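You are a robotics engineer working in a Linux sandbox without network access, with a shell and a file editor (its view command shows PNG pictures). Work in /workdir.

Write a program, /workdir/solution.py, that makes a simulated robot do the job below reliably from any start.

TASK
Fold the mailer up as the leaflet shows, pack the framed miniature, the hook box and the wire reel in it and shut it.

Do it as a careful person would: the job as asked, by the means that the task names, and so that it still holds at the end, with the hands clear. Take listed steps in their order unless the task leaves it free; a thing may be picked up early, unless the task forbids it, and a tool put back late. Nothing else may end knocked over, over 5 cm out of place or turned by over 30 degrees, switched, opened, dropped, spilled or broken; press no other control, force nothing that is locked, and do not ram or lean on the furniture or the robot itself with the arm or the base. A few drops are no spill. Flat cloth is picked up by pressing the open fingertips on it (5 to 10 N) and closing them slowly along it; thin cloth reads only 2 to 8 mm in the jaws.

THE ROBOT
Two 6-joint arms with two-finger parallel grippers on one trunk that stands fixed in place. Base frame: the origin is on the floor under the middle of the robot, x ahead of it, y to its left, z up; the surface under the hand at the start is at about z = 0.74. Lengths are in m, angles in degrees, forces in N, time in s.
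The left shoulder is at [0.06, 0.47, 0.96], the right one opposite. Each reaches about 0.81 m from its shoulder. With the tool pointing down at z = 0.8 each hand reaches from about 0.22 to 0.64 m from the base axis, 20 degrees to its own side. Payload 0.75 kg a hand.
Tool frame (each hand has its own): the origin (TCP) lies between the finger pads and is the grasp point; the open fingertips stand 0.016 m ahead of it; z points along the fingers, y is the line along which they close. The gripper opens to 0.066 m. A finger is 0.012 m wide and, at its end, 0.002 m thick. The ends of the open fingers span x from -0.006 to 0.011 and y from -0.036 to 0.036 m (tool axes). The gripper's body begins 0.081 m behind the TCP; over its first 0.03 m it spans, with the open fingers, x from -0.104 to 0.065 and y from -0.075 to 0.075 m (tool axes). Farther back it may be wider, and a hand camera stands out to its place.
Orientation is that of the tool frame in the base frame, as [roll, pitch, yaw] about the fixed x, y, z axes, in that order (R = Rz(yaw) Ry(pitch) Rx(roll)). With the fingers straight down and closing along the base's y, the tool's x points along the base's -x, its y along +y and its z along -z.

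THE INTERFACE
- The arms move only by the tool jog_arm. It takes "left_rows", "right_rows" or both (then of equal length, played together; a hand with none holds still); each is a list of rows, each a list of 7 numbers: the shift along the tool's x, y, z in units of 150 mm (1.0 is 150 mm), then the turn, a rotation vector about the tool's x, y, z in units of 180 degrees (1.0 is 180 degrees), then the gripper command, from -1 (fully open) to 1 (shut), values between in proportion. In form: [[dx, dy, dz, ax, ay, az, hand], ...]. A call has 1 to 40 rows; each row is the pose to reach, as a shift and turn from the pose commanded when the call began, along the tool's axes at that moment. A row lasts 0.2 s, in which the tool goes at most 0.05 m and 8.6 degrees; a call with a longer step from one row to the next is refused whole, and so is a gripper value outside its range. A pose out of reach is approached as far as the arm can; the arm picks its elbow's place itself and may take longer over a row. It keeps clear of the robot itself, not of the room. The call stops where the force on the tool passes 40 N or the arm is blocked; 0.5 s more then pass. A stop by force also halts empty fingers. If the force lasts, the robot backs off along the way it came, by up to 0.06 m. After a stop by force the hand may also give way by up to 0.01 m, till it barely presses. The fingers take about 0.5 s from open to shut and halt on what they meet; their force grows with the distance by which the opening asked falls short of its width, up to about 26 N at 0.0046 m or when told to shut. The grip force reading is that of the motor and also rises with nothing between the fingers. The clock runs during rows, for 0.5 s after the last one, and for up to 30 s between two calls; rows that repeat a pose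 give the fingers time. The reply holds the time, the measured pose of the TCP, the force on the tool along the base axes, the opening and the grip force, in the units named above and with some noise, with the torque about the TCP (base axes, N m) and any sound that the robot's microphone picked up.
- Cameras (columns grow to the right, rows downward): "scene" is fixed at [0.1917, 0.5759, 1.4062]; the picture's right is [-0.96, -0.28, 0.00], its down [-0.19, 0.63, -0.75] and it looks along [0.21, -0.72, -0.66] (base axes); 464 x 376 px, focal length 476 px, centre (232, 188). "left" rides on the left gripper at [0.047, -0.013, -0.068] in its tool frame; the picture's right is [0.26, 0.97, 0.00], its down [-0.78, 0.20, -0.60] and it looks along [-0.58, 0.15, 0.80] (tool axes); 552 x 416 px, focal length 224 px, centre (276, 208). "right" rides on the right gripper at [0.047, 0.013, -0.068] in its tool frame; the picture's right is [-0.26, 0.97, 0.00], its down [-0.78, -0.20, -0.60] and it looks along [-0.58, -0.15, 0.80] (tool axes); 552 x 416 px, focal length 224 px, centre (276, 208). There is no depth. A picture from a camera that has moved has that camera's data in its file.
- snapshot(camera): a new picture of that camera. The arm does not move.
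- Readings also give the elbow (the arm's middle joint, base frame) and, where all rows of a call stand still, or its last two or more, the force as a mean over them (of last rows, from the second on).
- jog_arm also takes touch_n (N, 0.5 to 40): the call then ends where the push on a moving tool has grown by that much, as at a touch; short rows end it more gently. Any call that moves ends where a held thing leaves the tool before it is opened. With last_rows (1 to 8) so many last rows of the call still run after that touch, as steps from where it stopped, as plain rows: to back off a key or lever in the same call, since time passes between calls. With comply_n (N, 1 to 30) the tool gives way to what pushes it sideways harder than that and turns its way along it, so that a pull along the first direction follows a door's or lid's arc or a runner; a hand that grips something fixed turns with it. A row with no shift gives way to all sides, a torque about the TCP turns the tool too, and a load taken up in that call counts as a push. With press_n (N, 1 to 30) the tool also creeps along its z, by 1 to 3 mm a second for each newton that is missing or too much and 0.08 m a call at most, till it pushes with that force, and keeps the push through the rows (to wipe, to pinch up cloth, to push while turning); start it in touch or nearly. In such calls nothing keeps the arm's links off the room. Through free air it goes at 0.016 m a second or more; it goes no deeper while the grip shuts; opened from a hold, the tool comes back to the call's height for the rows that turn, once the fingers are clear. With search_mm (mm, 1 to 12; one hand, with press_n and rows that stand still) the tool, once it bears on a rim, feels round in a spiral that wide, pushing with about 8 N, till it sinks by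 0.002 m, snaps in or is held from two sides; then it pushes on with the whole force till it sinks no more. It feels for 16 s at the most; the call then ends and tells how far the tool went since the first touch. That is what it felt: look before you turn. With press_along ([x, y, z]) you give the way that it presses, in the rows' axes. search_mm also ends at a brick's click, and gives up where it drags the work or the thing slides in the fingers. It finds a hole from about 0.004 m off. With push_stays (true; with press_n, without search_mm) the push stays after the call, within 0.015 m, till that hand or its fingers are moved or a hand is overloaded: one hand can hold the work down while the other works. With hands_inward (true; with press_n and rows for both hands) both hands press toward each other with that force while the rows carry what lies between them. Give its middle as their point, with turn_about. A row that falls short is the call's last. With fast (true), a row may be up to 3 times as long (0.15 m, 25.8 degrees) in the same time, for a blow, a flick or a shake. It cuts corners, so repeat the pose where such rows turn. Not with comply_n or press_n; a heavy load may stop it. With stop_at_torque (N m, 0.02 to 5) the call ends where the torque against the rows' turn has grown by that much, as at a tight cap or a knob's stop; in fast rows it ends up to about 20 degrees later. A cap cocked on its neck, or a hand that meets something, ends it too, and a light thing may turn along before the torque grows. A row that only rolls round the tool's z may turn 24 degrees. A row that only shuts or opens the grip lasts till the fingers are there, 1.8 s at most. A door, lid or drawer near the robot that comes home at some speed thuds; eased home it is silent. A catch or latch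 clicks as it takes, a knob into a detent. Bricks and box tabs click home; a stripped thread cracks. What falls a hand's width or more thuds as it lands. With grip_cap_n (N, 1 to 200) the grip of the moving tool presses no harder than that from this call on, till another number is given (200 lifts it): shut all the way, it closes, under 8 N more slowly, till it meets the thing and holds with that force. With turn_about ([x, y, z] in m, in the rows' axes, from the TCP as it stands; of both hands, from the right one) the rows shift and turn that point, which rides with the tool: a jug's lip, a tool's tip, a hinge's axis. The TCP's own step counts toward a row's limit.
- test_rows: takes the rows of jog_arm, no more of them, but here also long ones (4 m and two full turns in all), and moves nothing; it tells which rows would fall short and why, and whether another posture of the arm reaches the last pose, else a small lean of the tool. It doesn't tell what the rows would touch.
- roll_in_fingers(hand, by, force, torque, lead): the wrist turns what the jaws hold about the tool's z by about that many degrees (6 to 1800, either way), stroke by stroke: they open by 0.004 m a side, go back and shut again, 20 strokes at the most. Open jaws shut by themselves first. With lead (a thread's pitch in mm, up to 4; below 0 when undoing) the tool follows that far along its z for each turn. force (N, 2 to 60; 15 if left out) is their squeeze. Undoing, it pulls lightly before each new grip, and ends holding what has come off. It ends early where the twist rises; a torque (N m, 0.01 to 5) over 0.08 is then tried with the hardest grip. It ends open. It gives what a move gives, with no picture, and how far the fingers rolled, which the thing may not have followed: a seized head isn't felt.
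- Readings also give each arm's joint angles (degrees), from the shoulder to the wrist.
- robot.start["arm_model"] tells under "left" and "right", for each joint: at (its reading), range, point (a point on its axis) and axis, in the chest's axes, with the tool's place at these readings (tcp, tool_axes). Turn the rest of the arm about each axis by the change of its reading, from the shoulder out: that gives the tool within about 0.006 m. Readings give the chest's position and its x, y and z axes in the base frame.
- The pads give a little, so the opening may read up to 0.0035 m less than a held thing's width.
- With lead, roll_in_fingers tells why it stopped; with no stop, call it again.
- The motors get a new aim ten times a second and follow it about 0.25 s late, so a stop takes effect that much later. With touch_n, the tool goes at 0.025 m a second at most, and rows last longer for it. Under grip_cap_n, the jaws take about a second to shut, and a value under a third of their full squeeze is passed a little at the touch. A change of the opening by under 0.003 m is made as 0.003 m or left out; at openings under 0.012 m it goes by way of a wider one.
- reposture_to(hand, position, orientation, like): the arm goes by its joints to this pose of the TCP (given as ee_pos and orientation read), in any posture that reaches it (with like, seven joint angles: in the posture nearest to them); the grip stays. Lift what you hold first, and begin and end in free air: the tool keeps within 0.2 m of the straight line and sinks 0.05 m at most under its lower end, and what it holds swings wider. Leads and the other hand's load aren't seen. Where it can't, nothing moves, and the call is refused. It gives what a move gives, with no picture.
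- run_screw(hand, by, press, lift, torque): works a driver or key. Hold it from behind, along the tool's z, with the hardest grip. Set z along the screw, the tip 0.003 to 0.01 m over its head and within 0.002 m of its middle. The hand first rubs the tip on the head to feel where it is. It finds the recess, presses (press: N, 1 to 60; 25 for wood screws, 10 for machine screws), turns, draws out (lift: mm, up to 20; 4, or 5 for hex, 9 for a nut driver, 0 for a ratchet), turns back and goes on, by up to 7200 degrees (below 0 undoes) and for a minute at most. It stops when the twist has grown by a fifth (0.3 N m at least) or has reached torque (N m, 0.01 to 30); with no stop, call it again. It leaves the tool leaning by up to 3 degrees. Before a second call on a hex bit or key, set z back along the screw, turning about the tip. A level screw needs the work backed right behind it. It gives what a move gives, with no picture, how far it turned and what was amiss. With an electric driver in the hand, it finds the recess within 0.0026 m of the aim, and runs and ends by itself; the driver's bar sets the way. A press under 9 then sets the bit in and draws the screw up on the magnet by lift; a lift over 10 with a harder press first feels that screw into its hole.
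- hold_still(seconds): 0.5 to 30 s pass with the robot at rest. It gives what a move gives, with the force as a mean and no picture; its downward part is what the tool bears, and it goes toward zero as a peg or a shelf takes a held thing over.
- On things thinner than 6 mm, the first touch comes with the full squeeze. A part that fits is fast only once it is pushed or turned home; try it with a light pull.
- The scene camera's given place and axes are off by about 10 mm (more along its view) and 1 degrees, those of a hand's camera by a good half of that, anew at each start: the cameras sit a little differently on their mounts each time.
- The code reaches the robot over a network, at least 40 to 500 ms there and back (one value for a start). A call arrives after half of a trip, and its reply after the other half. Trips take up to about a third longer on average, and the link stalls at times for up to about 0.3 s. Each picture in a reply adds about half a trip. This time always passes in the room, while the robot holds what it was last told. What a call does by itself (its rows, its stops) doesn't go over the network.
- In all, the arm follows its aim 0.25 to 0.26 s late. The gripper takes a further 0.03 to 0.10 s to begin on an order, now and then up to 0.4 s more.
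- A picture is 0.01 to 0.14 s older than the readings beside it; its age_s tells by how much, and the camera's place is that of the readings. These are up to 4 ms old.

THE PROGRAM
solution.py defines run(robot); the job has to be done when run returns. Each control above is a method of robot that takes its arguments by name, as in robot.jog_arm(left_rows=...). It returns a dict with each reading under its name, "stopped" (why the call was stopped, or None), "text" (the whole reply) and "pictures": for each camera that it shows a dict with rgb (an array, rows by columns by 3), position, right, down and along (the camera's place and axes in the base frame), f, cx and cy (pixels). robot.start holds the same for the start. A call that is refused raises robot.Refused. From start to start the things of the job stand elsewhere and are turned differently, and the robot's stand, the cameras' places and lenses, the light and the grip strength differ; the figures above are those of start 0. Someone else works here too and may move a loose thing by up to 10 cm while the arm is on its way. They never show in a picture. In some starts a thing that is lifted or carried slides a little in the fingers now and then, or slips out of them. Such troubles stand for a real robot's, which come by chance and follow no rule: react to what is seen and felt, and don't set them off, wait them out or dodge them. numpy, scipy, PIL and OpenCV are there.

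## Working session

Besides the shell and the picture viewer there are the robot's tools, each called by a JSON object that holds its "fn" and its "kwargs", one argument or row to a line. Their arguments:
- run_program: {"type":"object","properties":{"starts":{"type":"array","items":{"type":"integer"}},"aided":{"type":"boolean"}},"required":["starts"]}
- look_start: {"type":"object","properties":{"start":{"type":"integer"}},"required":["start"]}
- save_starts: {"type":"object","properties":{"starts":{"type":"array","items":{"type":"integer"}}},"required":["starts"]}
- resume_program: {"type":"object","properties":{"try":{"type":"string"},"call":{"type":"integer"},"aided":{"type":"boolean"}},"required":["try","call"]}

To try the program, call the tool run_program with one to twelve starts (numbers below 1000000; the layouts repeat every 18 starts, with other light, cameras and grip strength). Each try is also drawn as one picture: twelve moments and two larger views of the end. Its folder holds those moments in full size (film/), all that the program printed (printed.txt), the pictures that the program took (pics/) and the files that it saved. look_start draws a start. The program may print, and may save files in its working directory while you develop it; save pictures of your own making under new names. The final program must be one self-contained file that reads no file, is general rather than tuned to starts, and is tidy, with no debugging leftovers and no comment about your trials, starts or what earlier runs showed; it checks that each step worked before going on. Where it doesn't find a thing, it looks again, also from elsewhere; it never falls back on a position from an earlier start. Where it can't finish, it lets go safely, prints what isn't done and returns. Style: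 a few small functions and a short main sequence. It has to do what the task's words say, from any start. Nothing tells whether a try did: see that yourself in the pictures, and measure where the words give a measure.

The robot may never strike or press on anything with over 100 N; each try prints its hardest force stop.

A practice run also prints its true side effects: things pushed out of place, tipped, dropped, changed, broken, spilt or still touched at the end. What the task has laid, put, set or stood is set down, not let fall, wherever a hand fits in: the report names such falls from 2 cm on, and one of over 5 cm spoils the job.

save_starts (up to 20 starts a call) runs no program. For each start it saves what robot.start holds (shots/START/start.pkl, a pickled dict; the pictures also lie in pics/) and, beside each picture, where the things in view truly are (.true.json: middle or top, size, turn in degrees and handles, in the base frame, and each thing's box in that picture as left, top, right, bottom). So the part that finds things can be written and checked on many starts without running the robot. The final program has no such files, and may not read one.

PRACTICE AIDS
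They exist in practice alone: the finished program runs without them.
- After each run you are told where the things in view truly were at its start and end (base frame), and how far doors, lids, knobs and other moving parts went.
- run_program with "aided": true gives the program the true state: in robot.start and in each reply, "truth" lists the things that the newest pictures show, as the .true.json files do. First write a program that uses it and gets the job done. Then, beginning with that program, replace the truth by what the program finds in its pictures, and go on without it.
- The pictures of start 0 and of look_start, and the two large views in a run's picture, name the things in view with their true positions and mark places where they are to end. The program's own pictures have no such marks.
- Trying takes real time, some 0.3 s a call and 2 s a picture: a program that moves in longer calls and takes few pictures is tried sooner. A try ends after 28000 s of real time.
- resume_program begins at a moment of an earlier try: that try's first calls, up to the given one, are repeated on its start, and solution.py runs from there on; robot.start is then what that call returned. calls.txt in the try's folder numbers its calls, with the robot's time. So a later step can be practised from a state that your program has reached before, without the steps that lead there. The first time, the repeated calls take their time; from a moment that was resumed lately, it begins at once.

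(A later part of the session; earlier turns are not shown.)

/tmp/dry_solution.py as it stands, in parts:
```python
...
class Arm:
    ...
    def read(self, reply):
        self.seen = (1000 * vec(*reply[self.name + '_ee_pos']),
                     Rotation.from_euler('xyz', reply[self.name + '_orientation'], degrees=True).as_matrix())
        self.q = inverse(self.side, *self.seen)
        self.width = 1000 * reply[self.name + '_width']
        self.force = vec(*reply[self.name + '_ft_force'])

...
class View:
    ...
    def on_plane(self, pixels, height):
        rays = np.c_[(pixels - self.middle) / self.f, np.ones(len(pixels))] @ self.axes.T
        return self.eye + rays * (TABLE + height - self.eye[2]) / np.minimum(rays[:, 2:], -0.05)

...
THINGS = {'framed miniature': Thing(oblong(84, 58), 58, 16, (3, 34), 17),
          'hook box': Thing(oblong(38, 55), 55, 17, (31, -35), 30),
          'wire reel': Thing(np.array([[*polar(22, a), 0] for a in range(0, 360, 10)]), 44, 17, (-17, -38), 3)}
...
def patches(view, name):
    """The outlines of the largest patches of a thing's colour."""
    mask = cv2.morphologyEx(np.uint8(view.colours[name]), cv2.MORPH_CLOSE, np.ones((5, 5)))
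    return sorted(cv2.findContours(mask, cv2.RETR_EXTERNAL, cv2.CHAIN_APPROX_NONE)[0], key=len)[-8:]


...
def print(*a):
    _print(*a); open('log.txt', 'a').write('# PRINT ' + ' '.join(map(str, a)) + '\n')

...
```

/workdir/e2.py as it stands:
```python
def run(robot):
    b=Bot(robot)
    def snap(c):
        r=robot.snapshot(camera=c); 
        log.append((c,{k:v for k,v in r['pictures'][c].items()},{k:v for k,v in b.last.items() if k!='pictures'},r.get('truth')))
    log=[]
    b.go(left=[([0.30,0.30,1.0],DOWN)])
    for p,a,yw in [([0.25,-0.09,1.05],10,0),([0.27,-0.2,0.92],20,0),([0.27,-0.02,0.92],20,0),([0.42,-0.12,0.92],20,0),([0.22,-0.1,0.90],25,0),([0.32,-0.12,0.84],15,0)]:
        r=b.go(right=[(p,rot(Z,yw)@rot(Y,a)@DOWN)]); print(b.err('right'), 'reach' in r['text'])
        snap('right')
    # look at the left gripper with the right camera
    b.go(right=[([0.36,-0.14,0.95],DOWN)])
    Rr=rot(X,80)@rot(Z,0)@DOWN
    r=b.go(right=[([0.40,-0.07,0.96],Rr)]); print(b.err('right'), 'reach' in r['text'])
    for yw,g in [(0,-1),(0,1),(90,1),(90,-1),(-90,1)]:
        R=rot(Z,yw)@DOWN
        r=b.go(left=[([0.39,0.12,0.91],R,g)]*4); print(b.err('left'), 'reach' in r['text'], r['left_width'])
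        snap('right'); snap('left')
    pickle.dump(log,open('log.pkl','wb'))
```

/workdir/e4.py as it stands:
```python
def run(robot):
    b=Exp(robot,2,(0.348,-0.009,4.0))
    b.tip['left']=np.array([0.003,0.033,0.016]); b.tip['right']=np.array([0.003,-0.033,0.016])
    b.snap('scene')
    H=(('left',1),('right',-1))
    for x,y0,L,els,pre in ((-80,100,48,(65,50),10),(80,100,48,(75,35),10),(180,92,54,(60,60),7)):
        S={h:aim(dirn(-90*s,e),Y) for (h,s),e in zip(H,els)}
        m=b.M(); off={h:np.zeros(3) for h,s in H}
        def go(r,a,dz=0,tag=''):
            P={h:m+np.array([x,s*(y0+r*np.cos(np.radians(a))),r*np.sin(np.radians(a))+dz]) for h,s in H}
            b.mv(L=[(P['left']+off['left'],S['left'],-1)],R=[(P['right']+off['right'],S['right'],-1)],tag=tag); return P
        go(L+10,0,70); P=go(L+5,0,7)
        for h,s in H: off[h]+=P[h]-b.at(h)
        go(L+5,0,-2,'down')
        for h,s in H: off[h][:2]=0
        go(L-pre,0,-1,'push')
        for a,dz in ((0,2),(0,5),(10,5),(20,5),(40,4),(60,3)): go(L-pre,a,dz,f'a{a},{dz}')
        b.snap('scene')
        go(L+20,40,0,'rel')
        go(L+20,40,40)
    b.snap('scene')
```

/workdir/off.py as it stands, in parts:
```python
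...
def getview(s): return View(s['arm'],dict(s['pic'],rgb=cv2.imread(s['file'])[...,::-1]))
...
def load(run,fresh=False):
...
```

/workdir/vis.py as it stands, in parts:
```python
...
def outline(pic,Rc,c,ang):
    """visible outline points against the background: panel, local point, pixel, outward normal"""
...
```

```bash
cd /workdir && cat v/e4.py; cat off.py; cat res.sh; cat lg.sh; ls runs | tail -15; W=200 ./lg.sh 065_start122 8 9 | head -120
```

```text
exec(open('/workdir/off.py').read())
ims=[]
for a in sys.argv[2:]:
    r,n=a.split(':'); job,S=load(r if '_' in r else '058_start'+r); s=[s for s in S if s['n']==int(n)][0]; v=getview(s); job.spot=s['belief'][0]
    if sys.argv[1]=='look':
        spot,ang,sup=fit_mailer([v],s['belief'][0],s['belief'][1],s['expected']); sl=mailer_slabs(spot,ang); ims.append(label(overlay(v,sl,v.find_edges(sl,3),1),a)); print(a,s['expected'],sup)
        continue
    name=[n for n in THINGS if n[0]==sys.argv[1]][0]; sp=spot_thing(v,name); im=overlay(v,thing_slabs(name,sp) if sp is not None else [])
    c=v.colours; m=np.zeros_like(im); m[c['table']]=(0,120,0); m[c['card']]=(0,90,160); m[c[name]]=(255,255,255)
    ims+=[label(im,a),m]
sheet(ims,4 if sys.argv[1]!='look' else 3,sc=.62 if sys.argv[1]!='look' else .85)
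"""offline helpers"""
import glob,json,pickle,sys,time
for f in ('p1','p2','p3','p4'): exec(compile(open(f'/workdir/src/{f}.py').read(),f,'exec'))
np.set_printoptions(precision=1,suppress=True,linewidth=170)
class Still:
    Refused=KeyError
    def __init__(s,start): s.start=start
    def reposture_to(s,**k): raise KeyError
def shot(n):
    st=pickle.load(open(f'/workdir/shots/{n}/start.pkl','rb')); T={}
    for f in glob.glob(f'/workdir/shots/{n}/pics/*.true.json'):
        for t in json.load(open(f))['things']: T[t['name']]=t
    return Job(Still(st)),T
def tspot(t,add=0): return vec(t['centre'][0]*1000,t['centre'][1]*1000,t['yaw']+add)
def overlay(view,slabs,pairs=None,sc=1):
    im=cv2.resize(view.rgb.clip(0,255).astype('u1')[...,::-1],None,fx=sc,fy=sc,interpolation=cv2.INTER_CUBIC)
    for p,_,h in slabs:
        for u in view.project(p[view.depth(p)>15]): cv2.circle(im,tuple(np.int32((u+.5)*sc).tolist()),0 if sc<2 else 1,(255,0,0),-1)
    if pairs is not None:
        for u in pairs[2]: cv2.circle(im,tuple(np.int32((u+.5)*sc).tolist()),1,(0,0,255),-1)
    return im
def sheet(ims,cols,fn='v/a.png',sc=1):
    ims=[cv2.resize(i,None,fx=sc,fy=sc,interpolation=cv2.INTER_AREA) for i in ims]; ims+=[ims[0]*0]*(-len(ims)%cols)
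    cv2.imwrite(fn,np.vstack([np.hstack(ims[i:i+cols]) for i in range(0,len(ims),cols)]))
def label(im,t): cv2.putText(im,str(t),(4,22),0,0.7,(255,0,255),2); return im
def loadrun(d):
    d=glob.glob(f'/workdir/runs/{d}')[0]; job=Job(Still(pickle.load(open(d+'/start.pkl','rb')))); S=pickle.load(open(d+'/shots.pkl','rb'))
    F=sorted((f for f in glob.glob(d+'/pics/*.png') if '/000_' not in f),key=lambda f:int(f.split('/')[-1].split('_')[0]))
    for s,f in zip(S,F):
        assert s['cam'] in f; s['file']=f; s['arm']=job.left if s['cam']=='left' else job.right
    return job,S
def getview(s): return View(s['arm'],dict(s['pic'],rgb=cv2.imread(s['file'])[...,::-1]))
def offcal(job,S):
    """the survey, again, from a run's pictures"""
    S=[s for s in S if 'survey' in s['who'] or 'overview' in s['who']]; C=[s for s in S if 'overview' not in s['who']]
    job.spot=search_mailer([View(arm, job.robot.start['pictures'][arm.name]) for arm in job.arms],vec(*WORK_SPOT),{})
    O=[s for s in S if 'overview' in s['who']]
    views=[getview(s) for s in O if s['arm'] is job.right][:4]+[getview(s) for s in O if s['arm'] is job.left][:4]; tips={}; fits=[]
    for arm in job.arms:
        own=[getview(s) for s in C if s['arm'] is arm][:14]; tips[arm]=find_fingertips(own)
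        x,sup=calibrate(own,{arm:tips[arm]},align(arm,own[::2],job.spot),(20,12,8,5,3)); job.spot=x[:3]; fits.append(x); views+=own
    x=calibrate(views,tips,np.r_[(fits[0][:3]+fits[1][:3])/2,fits[0][3:],fits[1][3:]],(8,5,3,3))[0]; job.spot=x[:3]
    job.table=map_table(views,job.spot); job.frames=S[0]['spots']['mailer'].copy(),job.spot.copy()
    for name in THINGS:
        spots=[spot for spot in (spot_thing(view,name) for view in views) if spot is not None]
        if spots: job.things[name]=min(spots,key=lambda spot:np.linalg.norm((spots-spot)[:,:2],axis=1).sum())
    return x,views
def believed(job, spot):
    (A, a), (B, b) = placed(job.frames[0]), placed(job.frames[1])
    return vec(*(B @ A.T @ (placed(spot)[1] - a) + b)[:2], spot[2] + job.frames[1][2] - job.frames[0][2])
def tiny(n): return n if ' ' not in n else n[0].upper() + {'outer wall': 'o', 'wall top': 't', 'inner wall': 'i', 'front ear': 'fe', 'back ear': 'be', 'wing': 'w'}[n.split(' ', 1)[1]]
def load(run,fresh=False):
    job,S=loadrun(run); f=f'/workdir/v/cal_{run}.pkl'
    import os
    if fresh or not os.path.exists(f):
        x,_=offcal(job,S); pickle.dump((x,job.table,job.things,job.frames),open(f,'wb'))
    x,job.table,job.things,job.frames=pickle.load(open(f,'rb')); job.spot=x[:3]
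    for arm,own in zip(job.arms,x[3:].reshape(2,-1)): arm.calibrate(own)
    return job,S
#!/bin/bash
# res.sh RUN STAGE [LAST] [override.py]: build solution.py for a resume; prints the call number
python3 - "$@" <<'P'
import sys,pickle
run,k=sys.argv[1:3]; b=open(f'/workdir/runs/{run}/stage{k}.pkl','rb').read()
import zlib,base64
o=f"import zlib\nRESUME=zlib.decompress(base64.b64decode({base64.b64encode(zlib.compress(b))!r}))\nLAST={sys.argv[3] if len(sys.argv)>3 else 99}\n"
if len(sys.argv)>4: o+=open(sys.argv[4]).read()
open('/workdir/v/res.py','w').write(o); print('call',pickle.loads(b)[0])
P
./build.sh src/dev.py v/res.py
#!/bin/bash
# lg.sh RUN FROM [TO]: log without the parking moves
sed -n "/===== $2/,/===== ${3:-99}/p" runs/$1/log.txt | grep -vE "^[0-9]+ t[0-9]+ [a-z_]+/park/(go|travel|settle)( [LR]\[[^ ]*\] e[^ ]* F[^ ]* w[0-9]+)? *$" | grep -vE "draw_back/(go|jaws) [LR][^ ]* e[^ ]* F[^ ]* w[0-9]+ *$" | grep -vE "/travel [LR][^ ]* e\[-?[0-3],-?[0-3],-?[0-3]\] F[^ ]* w[0-9]+ *$" | sed -E 's/^([0-9]+) t[0-9]+ ([a-z_<>]+\/)?/\1 /' | cut -c1-${W:-170}
064_start45
064_start6
064_start8
065_start108
065_start109
065_start113
065_start115
065_start117
065_start118
065_start120
065_start122
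065_start124
065_start36
065_start4
065_start8
# ===== 8 pack the things
494 more_views/snap 
# look err [ 0.9 -0.6 -0. ] 
496 more_views/snap 
# look err [ 1.3 -0.7 -0.2] 
498 pinch/go R[-21,-99,39] e[-2,1,-2] F[-2,-4,2] w43 
499 pinch/jaws R[-20,-99,39] e[-1,1,-2] F[-2,-2,1] w16 
500 pinch/jaws R[-20,-98,39] e[-1,1,-2] F[-2,-2,2] w9 
501 pinch/go R[-19,-98,38] e[-1,2,-2] F[0,4,7] w9 
502 slide_to/go R[-25,-102,39] e[0,-1,-2] F[2,5,-3] w9 M[-14,4,6,2,0]
503 draw_back/go R[-19,-100,39] e[0,-1,-1] F[0,-1,-4] w9 M[-1,5,1,2,0]
509 more_views/snap 
# look err [ 0.6 -0.4 -0.1] Lbe 84/90 
511 hover/go L[299,283,83] e[-1,-1,-3] F[-6,1,1] w66 
513 hover/snap 
514 drag_thing/go L[345,267,24] e[0,-2,-4] F[-8,2,2] w16 
515 drag_thing/go L[346,268,13] e[0,-1,-3] F[2,-1,10] w16 
516 drag_thing/go L[273,284,85] e[1,-1,-1] F[1,0,-3] w66 F[268,294,76,8,0]
517 withdraw/go L[9,345,128] e[-1,0,-2] F[5,1,-1] w66 
521 more_views/snap 
# look err [ 0.3 -0.4 -0.2] Lbe 84/90 
523 hover/go L[257,288,97] e[-1,-3,-3] F[-8,2,1] w66 
525 hover/snap 
526 drag_thing/go L[273,284,26] e[-1,-2,-2] F[-8,2,2] w16 
527 drag_thing/go L[270,285,11] e[-3,-1,-5] F[1,-1,8] w16 
528 drag_thing/go L[201,301,84] e[1,0,-2] F[0,0,-3] w66 F[198,311,76,8,0]
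529 withdraw/go L[10,344,129] e[0,-1,-1] F[3,0,-1] w66 
533 more_views/snap 
# look err [ 0.4 -0.8 -0.2] Lbe 84/90 
535 hover/go L[198,301,85] e[-2,-1,-3] F[-7,3,1] w66 
537 hover/snap 
541 search_table/snap 
544 withdraw/go L[9,344,130] e[-1,-1,0] F[-4,-1,1] w66 
548 more_views/snap 
# look err [ 0.2 -0.6 -0.1] Lbe 84/90 
550 hover/go L[202,301,86] e[-2,-2,-2] F[-6,3,0] w66 
552 hover/snap 
556 search_table/snap 
559 withdraw/go L[10,344,129] e[0,-1,-1] F[-4,0,0] w66 
563 more_views/snap 
# look err [ 0.3 -0.7 -0.2] Lbe 84/90 
565 hover/go L[203,300,85] e[-1,-3,-3] F[-7,2,1] w66 
567 hover/snap 
571 search_table/snap 
574 withdraw/go L[10,344,129] e[0,-1,-1] F[-4,-1,0] w66 
578 more_views/snap 
# look err [ 0.2 -0.9 -0.2] Lbe 84/90 
580 hover/go L[204,302,85] e[-1,-1,-3] F[-6,3,1] w66 
582 hover/snap 
586 search_table/snap 
589 withdraw/go L[10,344,130] e[0,-1,0] F[-3,0,0] w66 
593 more_views/snap 
# look err [ 0.2 -0.7 -0.2] Lbe 84/90 
595 hover/go L[202,301,85] e[-2,-1,-3] F[-7,4,0] w66 
597 hover/snap 
601 search_table/snap 
604 withdraw/go L[11,344,130] e[1,-1,0] F[-4,0,0] w66 
# PRINT 8 TROUBLE the framed miniature cannot be picked up
618 more_views/snap 
# look err [ 0.3 -0.7 -0.2] Lbe 84/90 
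620 hover/go L[202,302,85] e[-1,-2,-3] F[-6,3,0] w66 
622 hover/snap 
626 search_table/snap 
629 withdraw/go L[10,343,129] e[0,-2,-1] F[-3,0,0] w66 
633 more_views/snap 
# look err [ 0.4 -1.  -0.2] Lbe 84/90 
635 hover/go L[202,302,85] e[-2,-1,-3] F[-6,3,0] w66 
637 hover/snap 
641 search_table/snap 
644 withdraw/go L[9,345,130] e[-1,0,0] F[-4,0,0] w66 
648 more_views/snap 
# look err [-0.1 -0.9 -0.2] Lbe 84/90 
650 hover/go L[203,301,85] e[-1,-1,-3] F[-7,3,0] w66 
652 hover/snap 
656 search_table/snap 
659 withdraw/go L[10,344,129] e[0,-1,0] F[-4,0,1] w66 
663 more_views/snap 
# look err [ 0.1 -0.8 -0.2] Lbe 84/90 
665 hover/go L[203,300,85] e[-1,-2,-3] F[-7,2,1] w66 
667 hover/snap 
671 search_table/snap 
674 withdraw/go L[10,344,129] e[0,-1,-1] F[-3,-1,1] w66 
678 more_views/snap 
# look err [ 0.1 -0.8 -0.2] Lbe 84/90 
680 hover/go L[202,303,85] e[-2,0,-3] F[-6,4,0] w66 
682 hover/snap 
686 search_table/snap 
689 withdraw/go L[10,345,129] e[0,0,-1] F[-3,0,1] w66 
693 more_views/snap 
# look err [ 0.3 -0.8 -0.2] Lbe 84/90 
695 hover/go L[203,301,86] e[-1,-2,-2] F[-6,3,0] w66 
697 hover/snap 
701 search_table/snap 
704 withdraw/go L[11,344,129] e[1,-1,-1] F[-3,0,1] w66 
708 more_views/snap 
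# look err [ 0.2 -0.7 -0.2] Lbe 84/90 
710 hover/go L[202,302,84] e[-1,-1,-4] F[-7,3,0] w66 
712 hover/snap 
716 search_table/snap 
719 withdraw/go L[10,344,129] e[0,-1,-1] F[-3,0,1] w66 
723 more_views/snap 
# look err [ 0.2 -0.8 -0.2] Lbe 84/90 
725 hover/go L[202,302,85] e[-1,-1,-3] F[-7,3,1] w66 
727 hover/snap 
731 search_table/snap 
734 withdraw/go L[10,345,128] e[0,0,-2] F[-4,0,0] w66 
# PRINT 8 TROUBLE the framed miniature cannot be picked up
748 more_views/snap 
# look err [ 0.2 -0.4 -0.2] Lbe 84/90 
750 hover/go L[203,302,84] e[-1,-1,-4] F[-8,4,0] w66 
752 hover/snap 
756 search_table/snap 
759 withdraw/go L[9,344,129] e[-1,-1,-1] F[-3,0,0] w66 
763 more_views/snap 
# look err [ 0.  -0.9 -0.2] Lbe 84/90 
765 hover/go L[202,302,84] e[-2,-1,-4] F[-6,4,1] w66 
767 hover/snap 
771 search_table/snap 
774 withdraw/go L[11,344,129] e[1,-1,-1] F[-4,0,0] w66 
778 more_views/snap 
```

```bash
cd /workdir && export OMP_NUM_THREADS=1 && time python3 v/e4.py f 065_start122:537 065_start122:552 065_start122:541 065_start122:525
```

```text
real	0m7.965s
user	0m7.673s
sys	0m0.188s
```

View /workdir/v/a.png

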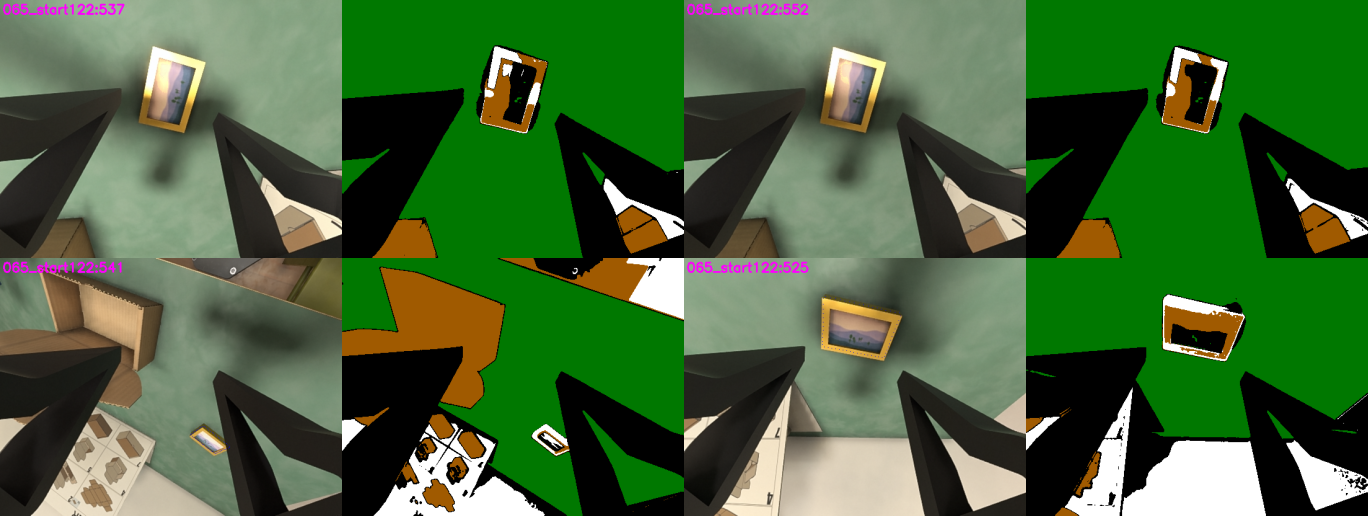

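```bash
cd /workdir && export OMP_NUM_THREADS=1 && cat v/e3.py; echo ------; cat v/e2.py; echo -----; cat > v/e10.py <<'E'
exec(open('/workdir/off.py').read())
job,S=load('065_start122'); s=[s for s in S if s['n']==537][0]; view=getview(s); name='framed miniature'; thing=THINGS[name]
for patch in patches(view,name):
    points = view.on_plane(patch[:, 0], thing.height)
    middle, size, yaw = cv2.minAreaRect(points[:, :2].astype('f4'))
    print(len(patch), patch[:,0].mean(0), np.array(size), size[0] * size[1] / cv2.contourArea(thing.outline[:, :2].astype('f4')))
E
python3 v/e10.py
```

```text
import pickle,numpy as np
np.set_printoptions(precision=1,suppress=True)
A,B=pickle.load(open('v/l1.pkl','rb')),pickle.load(open('v/l2.pkl','rb')); O=A[0]+B[0]; TH=A[1]+B[1]
good=[o for o in O if np.linalg.norm(o['err'][:2])<3 and abs(o['err'][2])<1.5]
if O: print(len(O),len(good),'t',np.mean([o['t'] for o in O]),np.percentile([o['sup'] for o in good],(0,1,5,25,50,75,100)))
for o in O:
    bad={k:v for k,v in o['exp'].items() if abs(v[0]-v[1])>9}
    if not any(o is g for g in good) or o['sup']<110 or bad: print(o['run'][9:],o['n'],o['err'],o['sup'],bad or '')
for name in ('framed miniature','hook box','wire reel'):
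    o=[x for x in TH if x[3]==name]; print(name,'missed',[(x[0][9:],x[1],x[2].split('/')[-2][:2]) for x in o if x[4] and x[6] is None and not x[5]],'of',sum(x[4] and not x[5] for x in o))
    print('  bad',[(x[0][9:],x[1],x[6].round().tolist(),'box'*int(x[5])) for x in o if x[6] is not None and (np.linalg.norm(x[6][:2])>(30 if x[5] else 8) or abs(x[6][2])>8 and not x[5])])
    print('  hover',[x[6].round().astype(int).tolist() for x in o if x[6] is not None and 'hover/snap' in x[2] and not x[5]])
------
exec(open('/workdir/off.py').read())
import os; LOOKS=not os.environ.get('NL'); OUT=[];TH=[]
for run in sys.argv[2:]:
    job,S=load(run); last=None
    for s in S:
        if 'mailer' not in s['spots']: continue
        if LOOKS and ('look' in s['who'] or 'more_views' in s['who']):
            v=getview(s); job.spot=s['belief'][0]; eye=job.left.in_frame(v.eye)[0]; t=time.time()
            if eye[2]<225 or abs(eye[1])<150: continue
            spot,ang,sup=fit_mailer([v],s['belief'][0],s['belief'][1],s['expected'])[:3]
            OUT.append(dict(run=run,n=s['n'],err=spot-believed(job,s['spots']['mailer']),sup=sup,eye=eye,t=time.time()-t,exp={tiny(k):(round(ang[k]),round(s['angles'].get(k,0))) for k in PANELS if k in s['expected'] or abs(ang[k]-s['angles'].get(k,0))>12}))
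        elif 'look' not in s['who'] and 'more_views' not in s['who']:
            v=getview(s); job.spot=s['belief'][0]
            for name in THINGS:
                sp=spot_thing(v,name); t=s['spots'].get(name)
                if t is None: continue
                true=believed(job,t[:3])+(0,0,90*(name=='hook box')); e=None if sp is None else sp-true
                if e is not None: e[2]=(e[2]+90)%180-90 if name!='wire reel' else 0
                u=v.project(np.array([[*true[:2],TABLE+8]]))[0]; vis=name in s['seen'] and 40<u[0]<512 and 40<u[1]<376 and np.linalg.norm(v.eye-[*true[:2],TABLE])<420
                TH.append((run,s['n'],s['who'],name,vis,bool(np.all(abs(job.left.in_frame(placed(true)[1])[0])<(54,100,1))),e))
pickle.dump((OUT,TH),open(sys.argv[1],'wb'))
-----
10 [294.5 180.5] [3.8 0.5] 0.0003700851129817624
20 [290.6 117. ] [6.5 0.7] 0.0009459687558732695
33 [316.1  97.8] [ 1.8 10.1] 0.0036970210879797285
60 [265.9 112.6] [11.8  9.9] 0.02398490272721727
112 [307.9 156. ] [32.2 10.7] 0.07076527666790551
207 [258.6 202.8] [14.8 59.8] 0.18169762519418087
247 [252.3 111.1] [53.5 30.8] 0.33828692405276445
334 [486.5 339. ] [ 47.8 234. ] 2.29487950084364
```

```bash
cd /workdir && W=200 ./lg.sh 065_start36 8 9 | grep -vE "look err|more_views|withdraw" | head -120; cat ed.py; cat dry.py
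```

```text
# ===== 8 pack the things
463 hover/go L[119,229,86] e[0,0,-2] F[-4,4,0] w66 
465 hover/snap 
466 carry/go L[115,230,26] e[-2,1,-4] F[1,0,2] w66 
467 carry/go L[114,230,4] e[-2,1,-4] F[-2,1,1] w66 
468 carry/jaws L[114,230,2] e[-3,2,-6] F[-3,3,1] w61 F[121,229,36,8,0]
469 carry/jaws L[114,230,2] e[-3,1,-6] F[-1,1,1] w57 
470 carry/go L[116,229,40] e[-1,0,-4] F[0,1,-4] w57 F[122,228,36,46,1]
471 carry/go L[-14,237,41] e[-1,2,-3] F[4,-3,-4] w57 F[-8,236,0,47,1]
472 carry/go L[-14,34,88] e[-1,0,-4] F[-3,5,1] w57 F[-8,33,1,91,2]
473 carry/go L[-2,36,22] e[-1,2,-4] F[0,0,1] w57 F[4,35,1,24,2]
474 carry/go L[2,34,9] e[-1,0,-2] F[-4,5,2] w57 F[9,33,1,12,2]
475 carry/jaws L[3,34,9] e[0,0,-2] F[-2,3,2] w64 F[9,33,1,11,0]
476 carry/go L[-14,36,89] e[-1,2,-3] F[4,-6,-1] w64 
477 carry/go L[-13,202,90] e[0,2,-2] F[2,-4,-2] w64 
484 hover/go R[202,-287,85] e[-2,-1,-3] F[-5,-4,1] w66 
486 hover/snap 
487 carry/go R[201,-286,27] e[-3,-1,-3] F[0,-1,2] w66 H[157,-231,-141,8,0]
488 carry/go R[202,-285,5] e[-2,0,-3] F[-5,-4,3] w66 
489 carry/jaws R[203,-284,6] e[-1,0,-2] F[-3,-2,3] w58 
490 carry/jaws R[203,-284,6] e[-1,0,-2] F[-5,-3,2] w0 
# PRINT the hook box is not in the fingers
500 search_table/snap 
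506 hover/go R[144,-237,99] e[1,1,-2] F[-5,-3,0] w66 
508 hover/snap 
509 drag_thing/go R[153,-230,28] e[0,0,-1] F[-4,-4,2] w16 
510 drag_thing/go R[153,-230,18] e[-1,0,1] F[0,0,14] w16 
511 drag_thing/go R[103,-285,86] e[1,0,-1] F[1,0,-3] w66 H[113,-288,-141,8,0] W[74,-319,93,8,0]
518 hover/go R[100,-285,86] e[-2,0,-2] F[-3,-3,1] w66 
520 hover/snap 
521 carry/go R[108,-287,28] e[-1,-1,-2] F[-3,-3,2] w66 
522 carry/go R[113,-286,19] e[3,0,11] F[-8,-3,24] w66 H[116,-286,-140,8,0] W[79,-319,93,9,1]
# PRINT the fingers came down on the hook box
524 draw_back/jaws R[114,-285,19] e[5,1,11] F[-6,-3,22] w66 W[81,-319,94,9,1]
525 draw_back/go R[85,-261,67] e[-2,-1,-1] F[0,-1,-2] w66 W[75,-316,95,8,0]
533 search_table/snap 
539 hover/go R[114,-285,88] e[-1,-1,0] F[-4,-3,1] w66 
541 hover/snap 
542 carry/go R[114,-285,29] e[-1,-1,-1] F[0,1,2] w66 
543 carry/go R[119,-282,20] e[4,2,12] F[-6,-3,20] w66 H[121,-283,-139,8,0] W[81,-314,96,10,4]
# PRINT the fingers came down on the hook box
544 draw_back/go R[119,-282,20] e[4,2,12] F[-4,-2,20] w66 W[82,-314,96,9,2]
546 draw_back/go R[92,-257,69] e[0,0,1] F[0,1,-3] w66 W[78,-312,97,8,0]
554 search_table/snap 
560 hover/go R[118,-283,88] e[0,0,0] F[-3,-4,2] w66 
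562 hover/snap 
563 carry/go R[117,-281,30] e[-1,0,0] F[0,0,2] w66 
564 carry/go R[121,-277,10] e[3,5,2] F[0,0,1] w66 H[125,-280,-141,8,0]
565 carry/jaws R[121,-276,9] e[3,5,2] F[1,0,2] w58 W[75,-313,98,8,0]
566 carry/jaws R[121,-276,9] e[3,5,1] F[1,1,3] w54 H[127,-279,-141,9,0]
567 carry/go R[116,-280,41] e[-2,2,-3] F[-2,-2,0] w0 !stopped in row 5 (right hand): the held thing left the tool; the commanded pose is now the measured one H[120,-279,-139,8,0]
568 carry/go R[117,-282,43] e[-1,0,-1] F[0,2,-3] w0 
# PRINT the hook box is not in the fingers
579 search_table/snap 
585 hover/go R[116,-280,89] e[-1,-1,1] F[-4,-3,1] w66 
587 hover/snap 
588 carry/go R[117,-277,30] e[0,1,0] F[-2,-1,2] w66 
589 carry/go R[116,-277,7] e[0,0,-1] F[-2,-3,3] w66 W[74,-316,97,8,0]
590 carry/jaws R[118,-276,7] e[2,1,-1] F[0,-1,2] w58 
591 carry/jaws R[118,-276,7] e[1,1,-1] F[-1,-2,3] w54 H[122,-277,-139,8,0]
592 carry/go R[115,-277,43] e[-2,0,-1] F[0,0,-4] w54 H[119,-278,-139,44,1]
593 carry/go R[14,-237,43] e[-1,-2,-1] F[-2,-5,1] w54 H[19,-236,-91,45,1]
594 carry/go R[15,-36,92] e[0,-1,0] F[-1,-6,1] w54 H[19,-37,-91,94,1]
595 carry/go R[26,-37,23] e[-1,-2,-3] F[-2,-3,2] w54 H[30,-37,-90,25,1]
596 carry/go R[31,-36,10] e[0,0,-1] F[-2,-5,2] w54 H[34,-36,-91,12,1]
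597 carry/jaws R[32,-35,10] e[1,0,-1] F[-2,-2,0] w61 
598 carry/go R[15,-36,92] e[0,-1,0] F[3,7,-3] w61 
599 carry/go R[15,-200,92] e[0,0,0] F[3,4,-2] w61 
606 hover/go R[112,-278,88] e[0,-2,0] F[-4,-3,0] w66 
608 hover/snap 
615 hover/go R[68,-314,89] e[-1,1,1] F[-5,-2,0] w66 
617 hover/snap 
618 carry/go R[68,-316,30] e[-2,0,0] F[1,1,2] w66 
619 carry/go R[69,-316,8] e[-1,-1,0] F[0,0,2] w66 
620 carry/jaws R[67,-317,6] e[-3,-2,-1] F[-1,0,2] w47 
621 carry/jaws R[67,-318,6] e[-3,-2,-2] F[-1,1,4] w42 W[75,-318,97,8,0]
622 carry/go R[69,-316,43] e[-2,0,-1] F[-1,0,-4] w42 W[76,-316,98,45,0]
623 carry/go R[-33,-237,44] e[0,-2,0] F[4,3,-2] w42 W[-27,-236,98,47,0]
624 carry/go R[-34,-39,91] e[-1,0,-1] F[-4,-6,0] w42 W[-29,-38,97,94,0]
625 carry/go R[-21,-39,24] e[0,-1,-2] F[-1,1,1] w42 W[-16,-39,97,27,0]
626 carry/go R[-17,-40,9] e[0,-2,-2] F[-4,-5,2] w42 W[-12,-40,98,12,0]
627 carry/jaws R[-15,-38,10] e[2,0,-1] F[-1,-1,1] w50 
628 carry/go R[-34,-38,91] e[-1,0,0] F[3,6,-1] w50 
629 carry/go R[-34,-200,92] e[-1,0,1] F[4,4,-2] w50 
637 things_in_box/snap 
640 things_in_box/snap 
# in box ['framed miniature', 'hook box', 'wire reel']
# state Lfe=90 Lo=90 Lt=80 Li=99 Ri=98 front=89 Lbe=90 Rt=81 Rbe=90 Ro=90 back=89 Rfe=90 spot [368.9 -12.8  -4. ] cpu 4
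# ===== 9 fold the lid wings and the tuck flap
"""tiny edit helper"""
def sub(f,*pairs):
    f=f'/workdir/src/{f}.py'; s=open(f).read()
    for a,b in zip(pairs[::2],pairs[1::2]):
        assert s.count(a)==1,(s.count(a),a); s=s.replace(a,b)
    open(f,'w').write(s)
def redef(f,name,text):
    """replace a top-level function"""
    import re
    f=f'/workdir/src/{f}.py'; s=open(f).read(); m=re.search(r'^def '+name+r'\(.*?(?=^\S|\Z)(?<=\n)',s+'\n\n',re.S|re.M)
    i=s.index(f'def {name}('); m=re.search(r'\n\n\n(?=\S)',s[i:]); j=i+m.start() if m else len(s.rstrip('\n'))
    s=s[:i]+text.strip('\n')+s[j:] if text else s[:i]+s[j+3:]
    open(f,'w').write(s)
"""dry run over layouts: python3 dry.py 0 1 2"""
import sys,os,subprocess,numpy as np,pickle
sys.path.insert(0,'/workdir'); import fake
src=''.join(open(f'/workdir/src/{f}.py').read() for f in ('p1','p2','p3','p4','dev','stub'))
open('/tmp/dry_solution.py','w').write(src)
os.makedirs('/tmp/fk',exist_ok=True); os.chdir('/tmp/fk')
for n in map(int,sys.argv[1:]):
    G=fake.load('/tmp/dry_solution.py'); r=fake.Fake(n,G); G['run'](r); W={}; P={}
    for side,q,gap,who,*_ in G['TRACE']:
        m=G['joint_room'](q)
        if m<W.get((who,side),(3,))[0]: W[who,side]=m,np.degrees(q).round().astype(int).tolist()
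        p,R=G['forward'](side,q); c=p+np.array([[65,0,-82],[-104,0,-112],[-104,0,-152],[0,76,-85],[0,-76,-85],[0,0,-235],[0,0,16]])@R.T
        m=np.max((c[:,::2]-(165,838)),1).min()
        if m<P.get((who,side),12): P[who,side]=m
    print(n,'clock',round(r.clock),*[f'\n   J {k[0]} {k[1]} {v[0]:.0f} {v[1]}' for k,v in W.items()],*[f'\n   P {k[0]} {k[1]} {v:.0f}' for k,v in P.items()])
    pickle.dump(G['TRACE'],open(f'/tmp/fk/trace{n}.pkl','wb'))
```

```bash
cd /workdir && W=200 ./lg.sh 065_start4 6 7 | grep -vE "more_views" | head -120; for r in runs/065_*; do echo $r $(grep -E "crease_wall_top/go.*F\[[-0-9]+,[-0-9]+,(1[5-9]|[23][0-9])\]" $r/log.txt | sed -E 's/.*(e\[[^ ]*\] F\[[^ ]*\]) w[0-9]+ (.*)/\1 \2/' | sed -E 's/[A-Z]\[[-0-9,]*,[-0-9]*,[-0-9]*,[-0-9]*\]//g'); done
```

```text
# ===== 6 roll the side walls over
# look err [ 0.7 -0.2 -0.5] 
355 pinch/go R[61,-101,37] e[0,-1,-1] F[1,0,1] w37 
356 pinch/jaws R[60,-101,35] e[-1,-1,-2] F[-2,-3,1] w10 
357 pinch/jaws R[60,-101,35] e[-1,-1,-2] F[0,0,4] w2 M[3,4,1,3,1]
358 steer_back_wall/go R[28,-100,28] e[0,0,1] F[0,0,6] w2 back=92 M[3,5,0,1,0]
359 raise_back_wall/go R[28,-100,28] e[0,0,0] F[1,-1,11] w2 
# look err [-0.3 -0.6 -0.2] 
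363 raise_side_wall/go L[-3,215,18] e[-1,0,-1] F[-3,0,1] w66 
364 raise_side_wall/go L[-2,52,85] e[1,3,1] F[-4,6,3] w66 Lt=24 Lo=77 Li=61 Lw=-3
365 raise_side_wall/wait R[30,-100,28] e[0,0,0] F[0,1,11] w2 
366 raise_side_wall/go L[0,146,141] e[2,-1,1] F[0,0,-3] w66 Lt=10 Li=34
# look err [-0.2 -1.2 -0.4] Li 40/34 
372 crease_wall_top/go L[-3,176,52] e[-1,1,-3] F[0,0,2] w0 Lo=45 Li=36
373 crease_wall_top/go L[4,96,70] e[6,-3,3] F[10,2,21] w0 Lt=53 Lo=90 Li=41
374 crease_wall_top/wait L[3,97,67] e[5,-2,1] F[7,3,22] w0 R[30,-99,28] e[0,0,0] F[1,1,11] w2 Lt=76 Lo=89 Li=29
375 crease_wall_top/go L[-2,185,129] e[0,0,-1] F[0,0,-3] w0 Lt=43 Li=33 M[2,5,2,1,0]
# look err [-0.1  0.4 -0.6] Li 38/33 
381 roll_wall/go L[-6,205,57] e[-1,1,0] F[0,0,2] w66 Lo=50
382 roll_wall/go L[0,88,23] e[2,0,3] F[-2,5,4] w32 Lt=70 Lo=90 Li=84
383 roll_wall/go L[-2,90,22] e[0,-1,1] F[3,-4,-3] w36 
384 roll_wall/jaws L[-1,92,22] e[1,1,1] F[2,-5,-3] w24 Lt=74 Li=89
385 roll_wall/go L[-2,93,23] e[0,-2,-1] F[3,-6,-4] w24 
386 roll_wall/jaws L[-1,97,23] e[1,2,-1] F[3,-5,-1] w15 Li=100
387 rock_wall/go L[-1,97,25] e[1,-1,-23] F[1,0,0] w15 !stopped in row 1 (left hand): the held thing left the tool; the commanded pose is now the measured one 
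388 recover/go R[31,-100,28] e[0,-1,0] F[-2,0,12] w2 Lt=72
389 rock_wall/go L[-5,97,44] e[-3,-1,-4] F[3,-6,-4] w14 Lt=67 Li=102 M[4,5,1,3,1]
390 rock_wall/jaws L[-5,99,44] e[-3,1,-4] F[4,-6,0] w8 Li=112
391 rock_wall/go L[-5,101,41] e[-3,0,-7] F[-1,1,13] w12 M[4,5,1,1,0]
392 rock_wall/wait L[-5,101,41] e[-3,0,-7] F[-1,1,12] w13 R[31,-99,27] e[0,0,0] F[-1,0,11] w2 
393 rock_wall/go L[-5,101,42] e[-3,-1,1] F[-2,2,0] w12 
395 draw_back/jaws L[-2,99,44] e[0,-2,2] F[-1,0,-2] w50 Lt=60 Lo=87 Li=88
396 draw_back/go L[-31,84,101] e[0,0,-2] F[0,0,-4] w50 Lt=43 Lo=52 Li=67 Lfe=86
# look err [ 0.6 -0.5 -0.9] Lt 64/43 
403 roll_wall/go L[-4,206,57] e[0,2,0] F[1,0,2] w65 
404 roll_wall/go L[-1,88,22] e[1,0,2] F[-2,5,3] w33 Lt=59 Lo=89 Li=96 Lfe=89 Lw=-0
405 roll_wall/go L[-2,90,19] e[0,-1,-2] F[3,-5,-2] w33 
406 roll_wall/jaws L[-2,92,19] e[0,1,-2] F[3,-4,-3] w25 Lt=61 Li=101
407 roll_wall/go L[-3,93,23] e[-1,-2,-1] F[2,-5,-4] w25 
408 roll_wall/jaws L[-1,97,22] e[1,2,-2] F[1,-2,-2] w14 Lt=64 Li=110 M[5,4,0,2,0]
409 stroke_wall/jaws L[-1,97,22] e[1,2,-2] F[2,-4,-3] w14 
410 stroke_wall/go L[-2,97,26] e[0,-2,-2] F[3,-6,-4] w14 
411 stroke_wall/jaws L[-2,99,26] e[0,0,-2] F[2,-3,0] w9 Li=115
412 stroke_wall/go L[-6,100,12] e[-4,0,-8] F[3,-6,7] w9 Lt=68 Li=112
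413 stroke_wall/wait L[-6,100,11] e[-4,0,-9] F[3,-6,6] w9 R[31,-100,27] e[0,0,0] F[-1,0,11] w2 
414 stroke_wall/go L[1,102,13] e[3,2,3] F[-1,1,-2] w9 Rbe=88 M[8,6,-2,3,1]
415 stroke_wall/jaws L[2,100,14] e[4,0,3] F[-1,-1,-3] w16 Li=108
416 stroke_wall/go L[-1,99,27] e[1,0,-1] F[1,-2,-5] w14 Lt=64 Li=110
417 stroke_wall/jaws L[-1,100,28] e[1,1,0] F[0,0,-1] w9 Li=114
418 stroke_wall/go L[-3,101,17] e[-1,1,-3] F[3,-5,16] w9 Lt=66 M[8,5,-1,1,0]
419 stroke_wall/wait L[-4,101,14] e[-2,1,-6] F[3,-4,15] w9 R[31,-100,27] e[1,-1,0] F[1,0,12] w2 Lt=68 Li=112
420 stroke_wall/go L[-3,101,15] e[-1,1,1] F[-2,3,0] w9 
421 stroke_wall/jaws L[-2,98,16] e[0,-1,2] F[0,2,-1] w15 Lt=66 Li=107
422 stroke_wall/go L[-2,98,26] e[0,-1,-2] F[1,-1,0] w15 Lt=64
423 stroke_wall/jaws L[-1,100,27] e[1,1,-1] F[0,-2,-1] w9 Li=115
424 stroke_wall/go L[-4,101,14] e[-2,1,-6] F[5,-6,17] w9 Lt=67
425 stroke_wall/wait L[-4,101,14] e[-2,1,-6] F[4,-6,18] w9 R[32,-101,27] e[1,-1,0] F[1,0,10] w2 Li=112
426 stroke_wall/go L[-4,100,15] e[-2,1,1] F[-3,4,-1] w9 
428 draw_back/jaws L[0,97,18] e[2,-2,4] F[0,-2,-2] w50 Lt=60 Li=94
429 draw_back/go L[-31,101,77] e[0,1,-1] F[3,-5,-3] w50 Lt=43 Lo=52 Li=68 Lfe=86
# look err [ 0.6 -0.2 -0.3] Lt 66/43 
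435 roll_wall/go L[-6,204,57] e[-1,0,0] F[0,0,2] w66 
436 roll_wall/go L[-2,88,20] e[0,0,0] F[-2,2,2] w34 Lt=56 Lo=88 Li=98 Lfe=89 M[4,4,1,1,0]
437 roll_wall/go L[-3,90,20] e[-1,-1,-1] F[3,-5,-3] w35 Li=100
438 roll_wall/jaws L[-3,92,20] e[-1,1,-1] F[2,-5,-2] w25 Lt=58 Li=105
439 roll_wall/go L[-4,93,23] e[-2,-2,-1] F[3,-7,-4] w25 
440 roll_wall/jaws L[-3,96,23] e[-1,1,-1] F[0,-1,0] w15 Lt=63 Li=110
441 stroke_wall/jaws L[-3,96,23] e[-1,1,-1] F[1,-1,0] w15 
442 stroke_wall/go L[-3,97,26] e[-1,-2,-2] F[2,-7,-4] w15 
443 stroke_wall/jaws L[-3,99,26] e[-1,0,-2] F[2,-4,0] w9 Lt=64 Lo=90 Li=115
444 stroke_wall/go L[-3,99,20] e[-1,0,0] F[1,-3,16] w9 
445 stroke_wall/wait L[-3,99,18] e[-1,0,-2] F[3,-4,15] w9 R[30,-101,27] e[2,-2,0] F[1,0,11] w2 Lt=67 Li=113
446 stroke_wall/go L[-2,99,20] e[0,-1,2] F[-2,3,-1] w9 
447 stroke_wall/jaws L[-1,97,20] e[1,-2,2] F[0,-1,-2] w15 Li=108
448 stroke_wall/go L[-2,98,27] e[0,-1,-1] F[1,0,-3] w15 Lt=64
449 stroke_wall/jaws L[-2,99,27] e[0,0,-1] F[0,1,0] w9 Li=115
450 stroke_wall/go L[-3,100,18] e[-1,0,-2] F[5,-7,16] w9 M[6,4,0,1,0]
451 stroke_wall/wait L[-3,100,16] e[-1,0,-4] F[5,-7,15] w9 R[31,-101,27] e[2,-2,0] F[1,-1,11] w2 Lt=68 Li=112
452 stroke_wall/go L[-2,100,18] e[0,0,2] F[-3,4,0] w9 
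453 stroke_wall/jaws L[0,98,19] e[2,-2,3] F[-1,0,-2] w15 Lt=66 Li=108 Rbe=86
454 stroke_wall/go L[-2,98,27] e[0,-1,-1] F[1,-2,-2] w15 Lt=64
455 stroke_wall/jaws L[-1,100,27] e[1,1,-1] F[-1,1,0] w9 Li=115 M[8,5,-1,2,0]
456 stroke_wall/go L[-10,104,5] e[-8,5,-15] F[4,-5,11] w10 Lt=68 Li=112 M[3,9,0,1,0]
457 stroke_wall/wait L[-10,104,5] e[-8,5,-15] F[4,-7,13] w9 R[28,-98,27] e[-1,1,-1] F[0,1,10] w2 
458 stroke_wall/go L[-3,103,8] e[-1,3,3] F[-5,6,0] w10 M[8,8,-2,3,1]
460 draw_back/jaws L[1,99,11] e[3,-1,7] F[-1,1,-1] w50 Lt=60 Lo=88 Li=95 M[8,8,-2,1,0]
461 draw_back/go L[-31,102,67] e[-1,2,-2] F[3,-3,-2] w50 Lt=44 Lo=71 Li=70 Lfe=86
463 park/travel L[-55,200,176] e[0,0,1] F[4,-3,-1] w66 front=83
# look err [-0.2  0.2 -0.5] Lt 66/43 
# PRINT 6 TROUBLE the left outer wall panel is not bent far enough
471 draw_back/go R[32,-100,29] e[2,0,1] F[0,1,-1] w2 M[4,6,2,2,1]
472 draw_back/jaws R[32,-100,29] e[3,0,2] F[0,0,-2] w34 back=46 M[2,6,2,1,0]
475 park/travel R[-55,-199,173] e[0,1,-2] F[2,3,0] w66 Lo=51
# look err [ 0.6 -0.1 -0.5] Lt 65/43 Li 45/68 Lfe 92/86 
479 pinch/go R[55,-100,35] e[-2,0,-3] F[0,0,1] w37 M[3,5,1,7,6]
480 pinch/jaws R[55,-101,34] e[-3,-1,-5] F[-2,-3,1] w10 
481 pinch/jaws R[54,-101,34] e[-3,-1,-5] F[-1,-1,2] w2 Rbe=90
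482 steer_back_wall/go R[26,-101,26] e[-1,-1,-1] F[1,0,2] w2 back=86 M[1,5,0,2,0]
483 raise_back_wall/go R[26,-101,25] e[-1,-1,-2] F[1,1,9] w2 
484 crease_wall_top/travel L[0,185,131] e[2,0,1] F[-3,3,0] w0 Rbe=88
485 crease_wall_top/go L[-4,176,55] e[-2,1,0] F[0,0,3] w0 
486 crease_wall_top/go L[-3,91,66] e[-1,-8,0] F[8,0,19] w0 Lo=59 Li=72 Lfe=107
487 crease_wall_top/wait L[-4,92,66] e[-2,-7,-1] F[9,-1,19] w0 R[26,-101,24] e[-1,-1,-3] F[1,2,9] w2 Lt=46
488 crease_wall_top/go L[-3,186,129] e[-1,1,-1] F[1,-2,-3] w0 Lt=43 Li=69
# look err [ 0.7  0.4 -0.7] Lt 65/43 
494 roll_wall/go L[-6,205,56] e[-1,1,-1] F[0,1,2] w66 Lo=52 Lfe=89
495 roll_wall/go L[-1,88,21] e[1,0,1] F[-3,4,2] w33 Lt=59 Lo=88 Li=96
496 roll_wall/go L[-2,89,20] e[0,-2,-1] F[3,-5,-3] w33 Li=98
497 roll_wall/jaws L[-1,92,21] e[1,1,0] F[3,-4,-4] w25 Lt=61 Li=102
498 roll_wall/go L[-3,94,23] e[-1,-1,-1] F[4,-4,-4] w25 
499 roll_wall/jaws L[-2,97,23] e[0,2,-1] F[3,-3,-2] w14 Lt=64 Lo=90 Li=110
500 rock_wall/go L[-4,98,46] e[-2,0,-2] F[3,-5,-4] w14 Lt=59
501 rock_wall/jaws L[-4,100,47] e[-2,2,-1] F[2,-4,-1] w8 Lt=62 Li=118
502 rock_wall/go L[-4,101,44] e[-2,-1,-4] F[-2,3,13] w12 !heard: click, click Lt=80 Li=100
503 rock_wall/wait L[-4,101,44] e[-2,-1,-4] F[-1,1,12] w12 R[30,-101,24] e[-2,-2,-3] F[0,0,8] w2 
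504 rock_wall/go L[-2,100,46] e[0,-1,2] F[0,-1,-1] w12 M[6,5,-1,2,1]
507 draw_back/go L[-31,84,106] e[-1,0,0] F[1,-1,-3] w50 back=88
509 park/travel L[-55,201,175] e[0,1,0] F[4,-2,0] w66 front=88
# look err [ 0.2 -0.6 -0.5] 
512 draw_back/go R[31,-98,27] e[-1,0,0] F[0,0,-3] w2 Rbe=85 M[8,10,-2,3,1]
runs/065_start108 e[2,-5,-1] F[7,0,19] Lo=90 Lt=84 e[1,4,-1] F[5,-3,21] Rt=84 Ro=90
runs/065_start109 e[1,-2,-1] F[7,2,18] Lt=88 Lo=88 Li=36 e[1,1,-1] F[5,-6,25] Rbe=92 Ri=43 Rt=86 Ro=90
runs/065_start113 e[1,-4,0] F[7,0,21] Lo=90 Lt=84 Li=40 Lbe=95 Lfe=91 e[1,3,0] F[6,0,20] Ri=39 Rt=85 Rbe=90 Ro=90
runs/065_start115 e[3,-2,0] F[5,3,22] Lt=81 Lo=90 Li=42 Lbe=96 Lfe=92 e[2,0,0] F[6,-4,25] Rt=87 Ri=44 Ro=90 Rbe=92
runs/065_start117 e[2,-5,0] F[7,-1,23] Lo=90 Lt=86 Lbe=95 Li=43 e[1,5,0] F[8,0,17] Ri=43 Rt=85 Ro=90 Rbe=90
runs/065_start118 e[2,-4,0] F[7,-1,18] Lo=89 Lt=83 Li=40 e[1,1,-1] F[4,-4,24] Rt=85 Ro=90
runs/065_start120 e[2,0,0] F[5,4,23] Lo=90 Lfe=91 Lt=84 Lbe=94 e[1,3,-1] F[3,-4,23] Rfe=90 Rt=84 Ro=90
runs/065_start122 e[1,-5,0] F[10,0,19] Lo=89 Lt=84 Li=43 Lbe=89 e[1,2,-1] F[4,-5,24] Ri=38 Rbe=91 Rt=85 Ro=90
runs/065_start124 e[2,-3,0] F[6,3,21] Lt=84 Lo=90 Li=39 Lfe=90 e[2,4,-2] F[7,1,20] Ri=38 Rt=85 Ro=90 Rbe=90 Rfe=90
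runs/065_start36 e[1,-4,0] F[6,3,19] Lfe=90 Lo=90 Lt=83 Li=40 e[1,1,-1] F[4,-5,25] Rt=85 Rbe=92 Ro=90
runs/065_start4 e[6,-3,3] F[10,2,21] Lt=53 Lo=90 Li=41 e[-1,-8,0] F[8,0,19] Lo=59 Li=72 Lfe=107 e[5,0,-1] F[4,-5,26] Rfe=97 Rt=86 Ro=91 Rbe=98
runs/065_start8 e[5,2,0] F[5,6,22] Lo=91 Lbe=106 Lt=84 Lfe=95 e[2,4,0] F[6,-3,18] Rt=84 Rbe=90 Ro=90 Rfe=90
```

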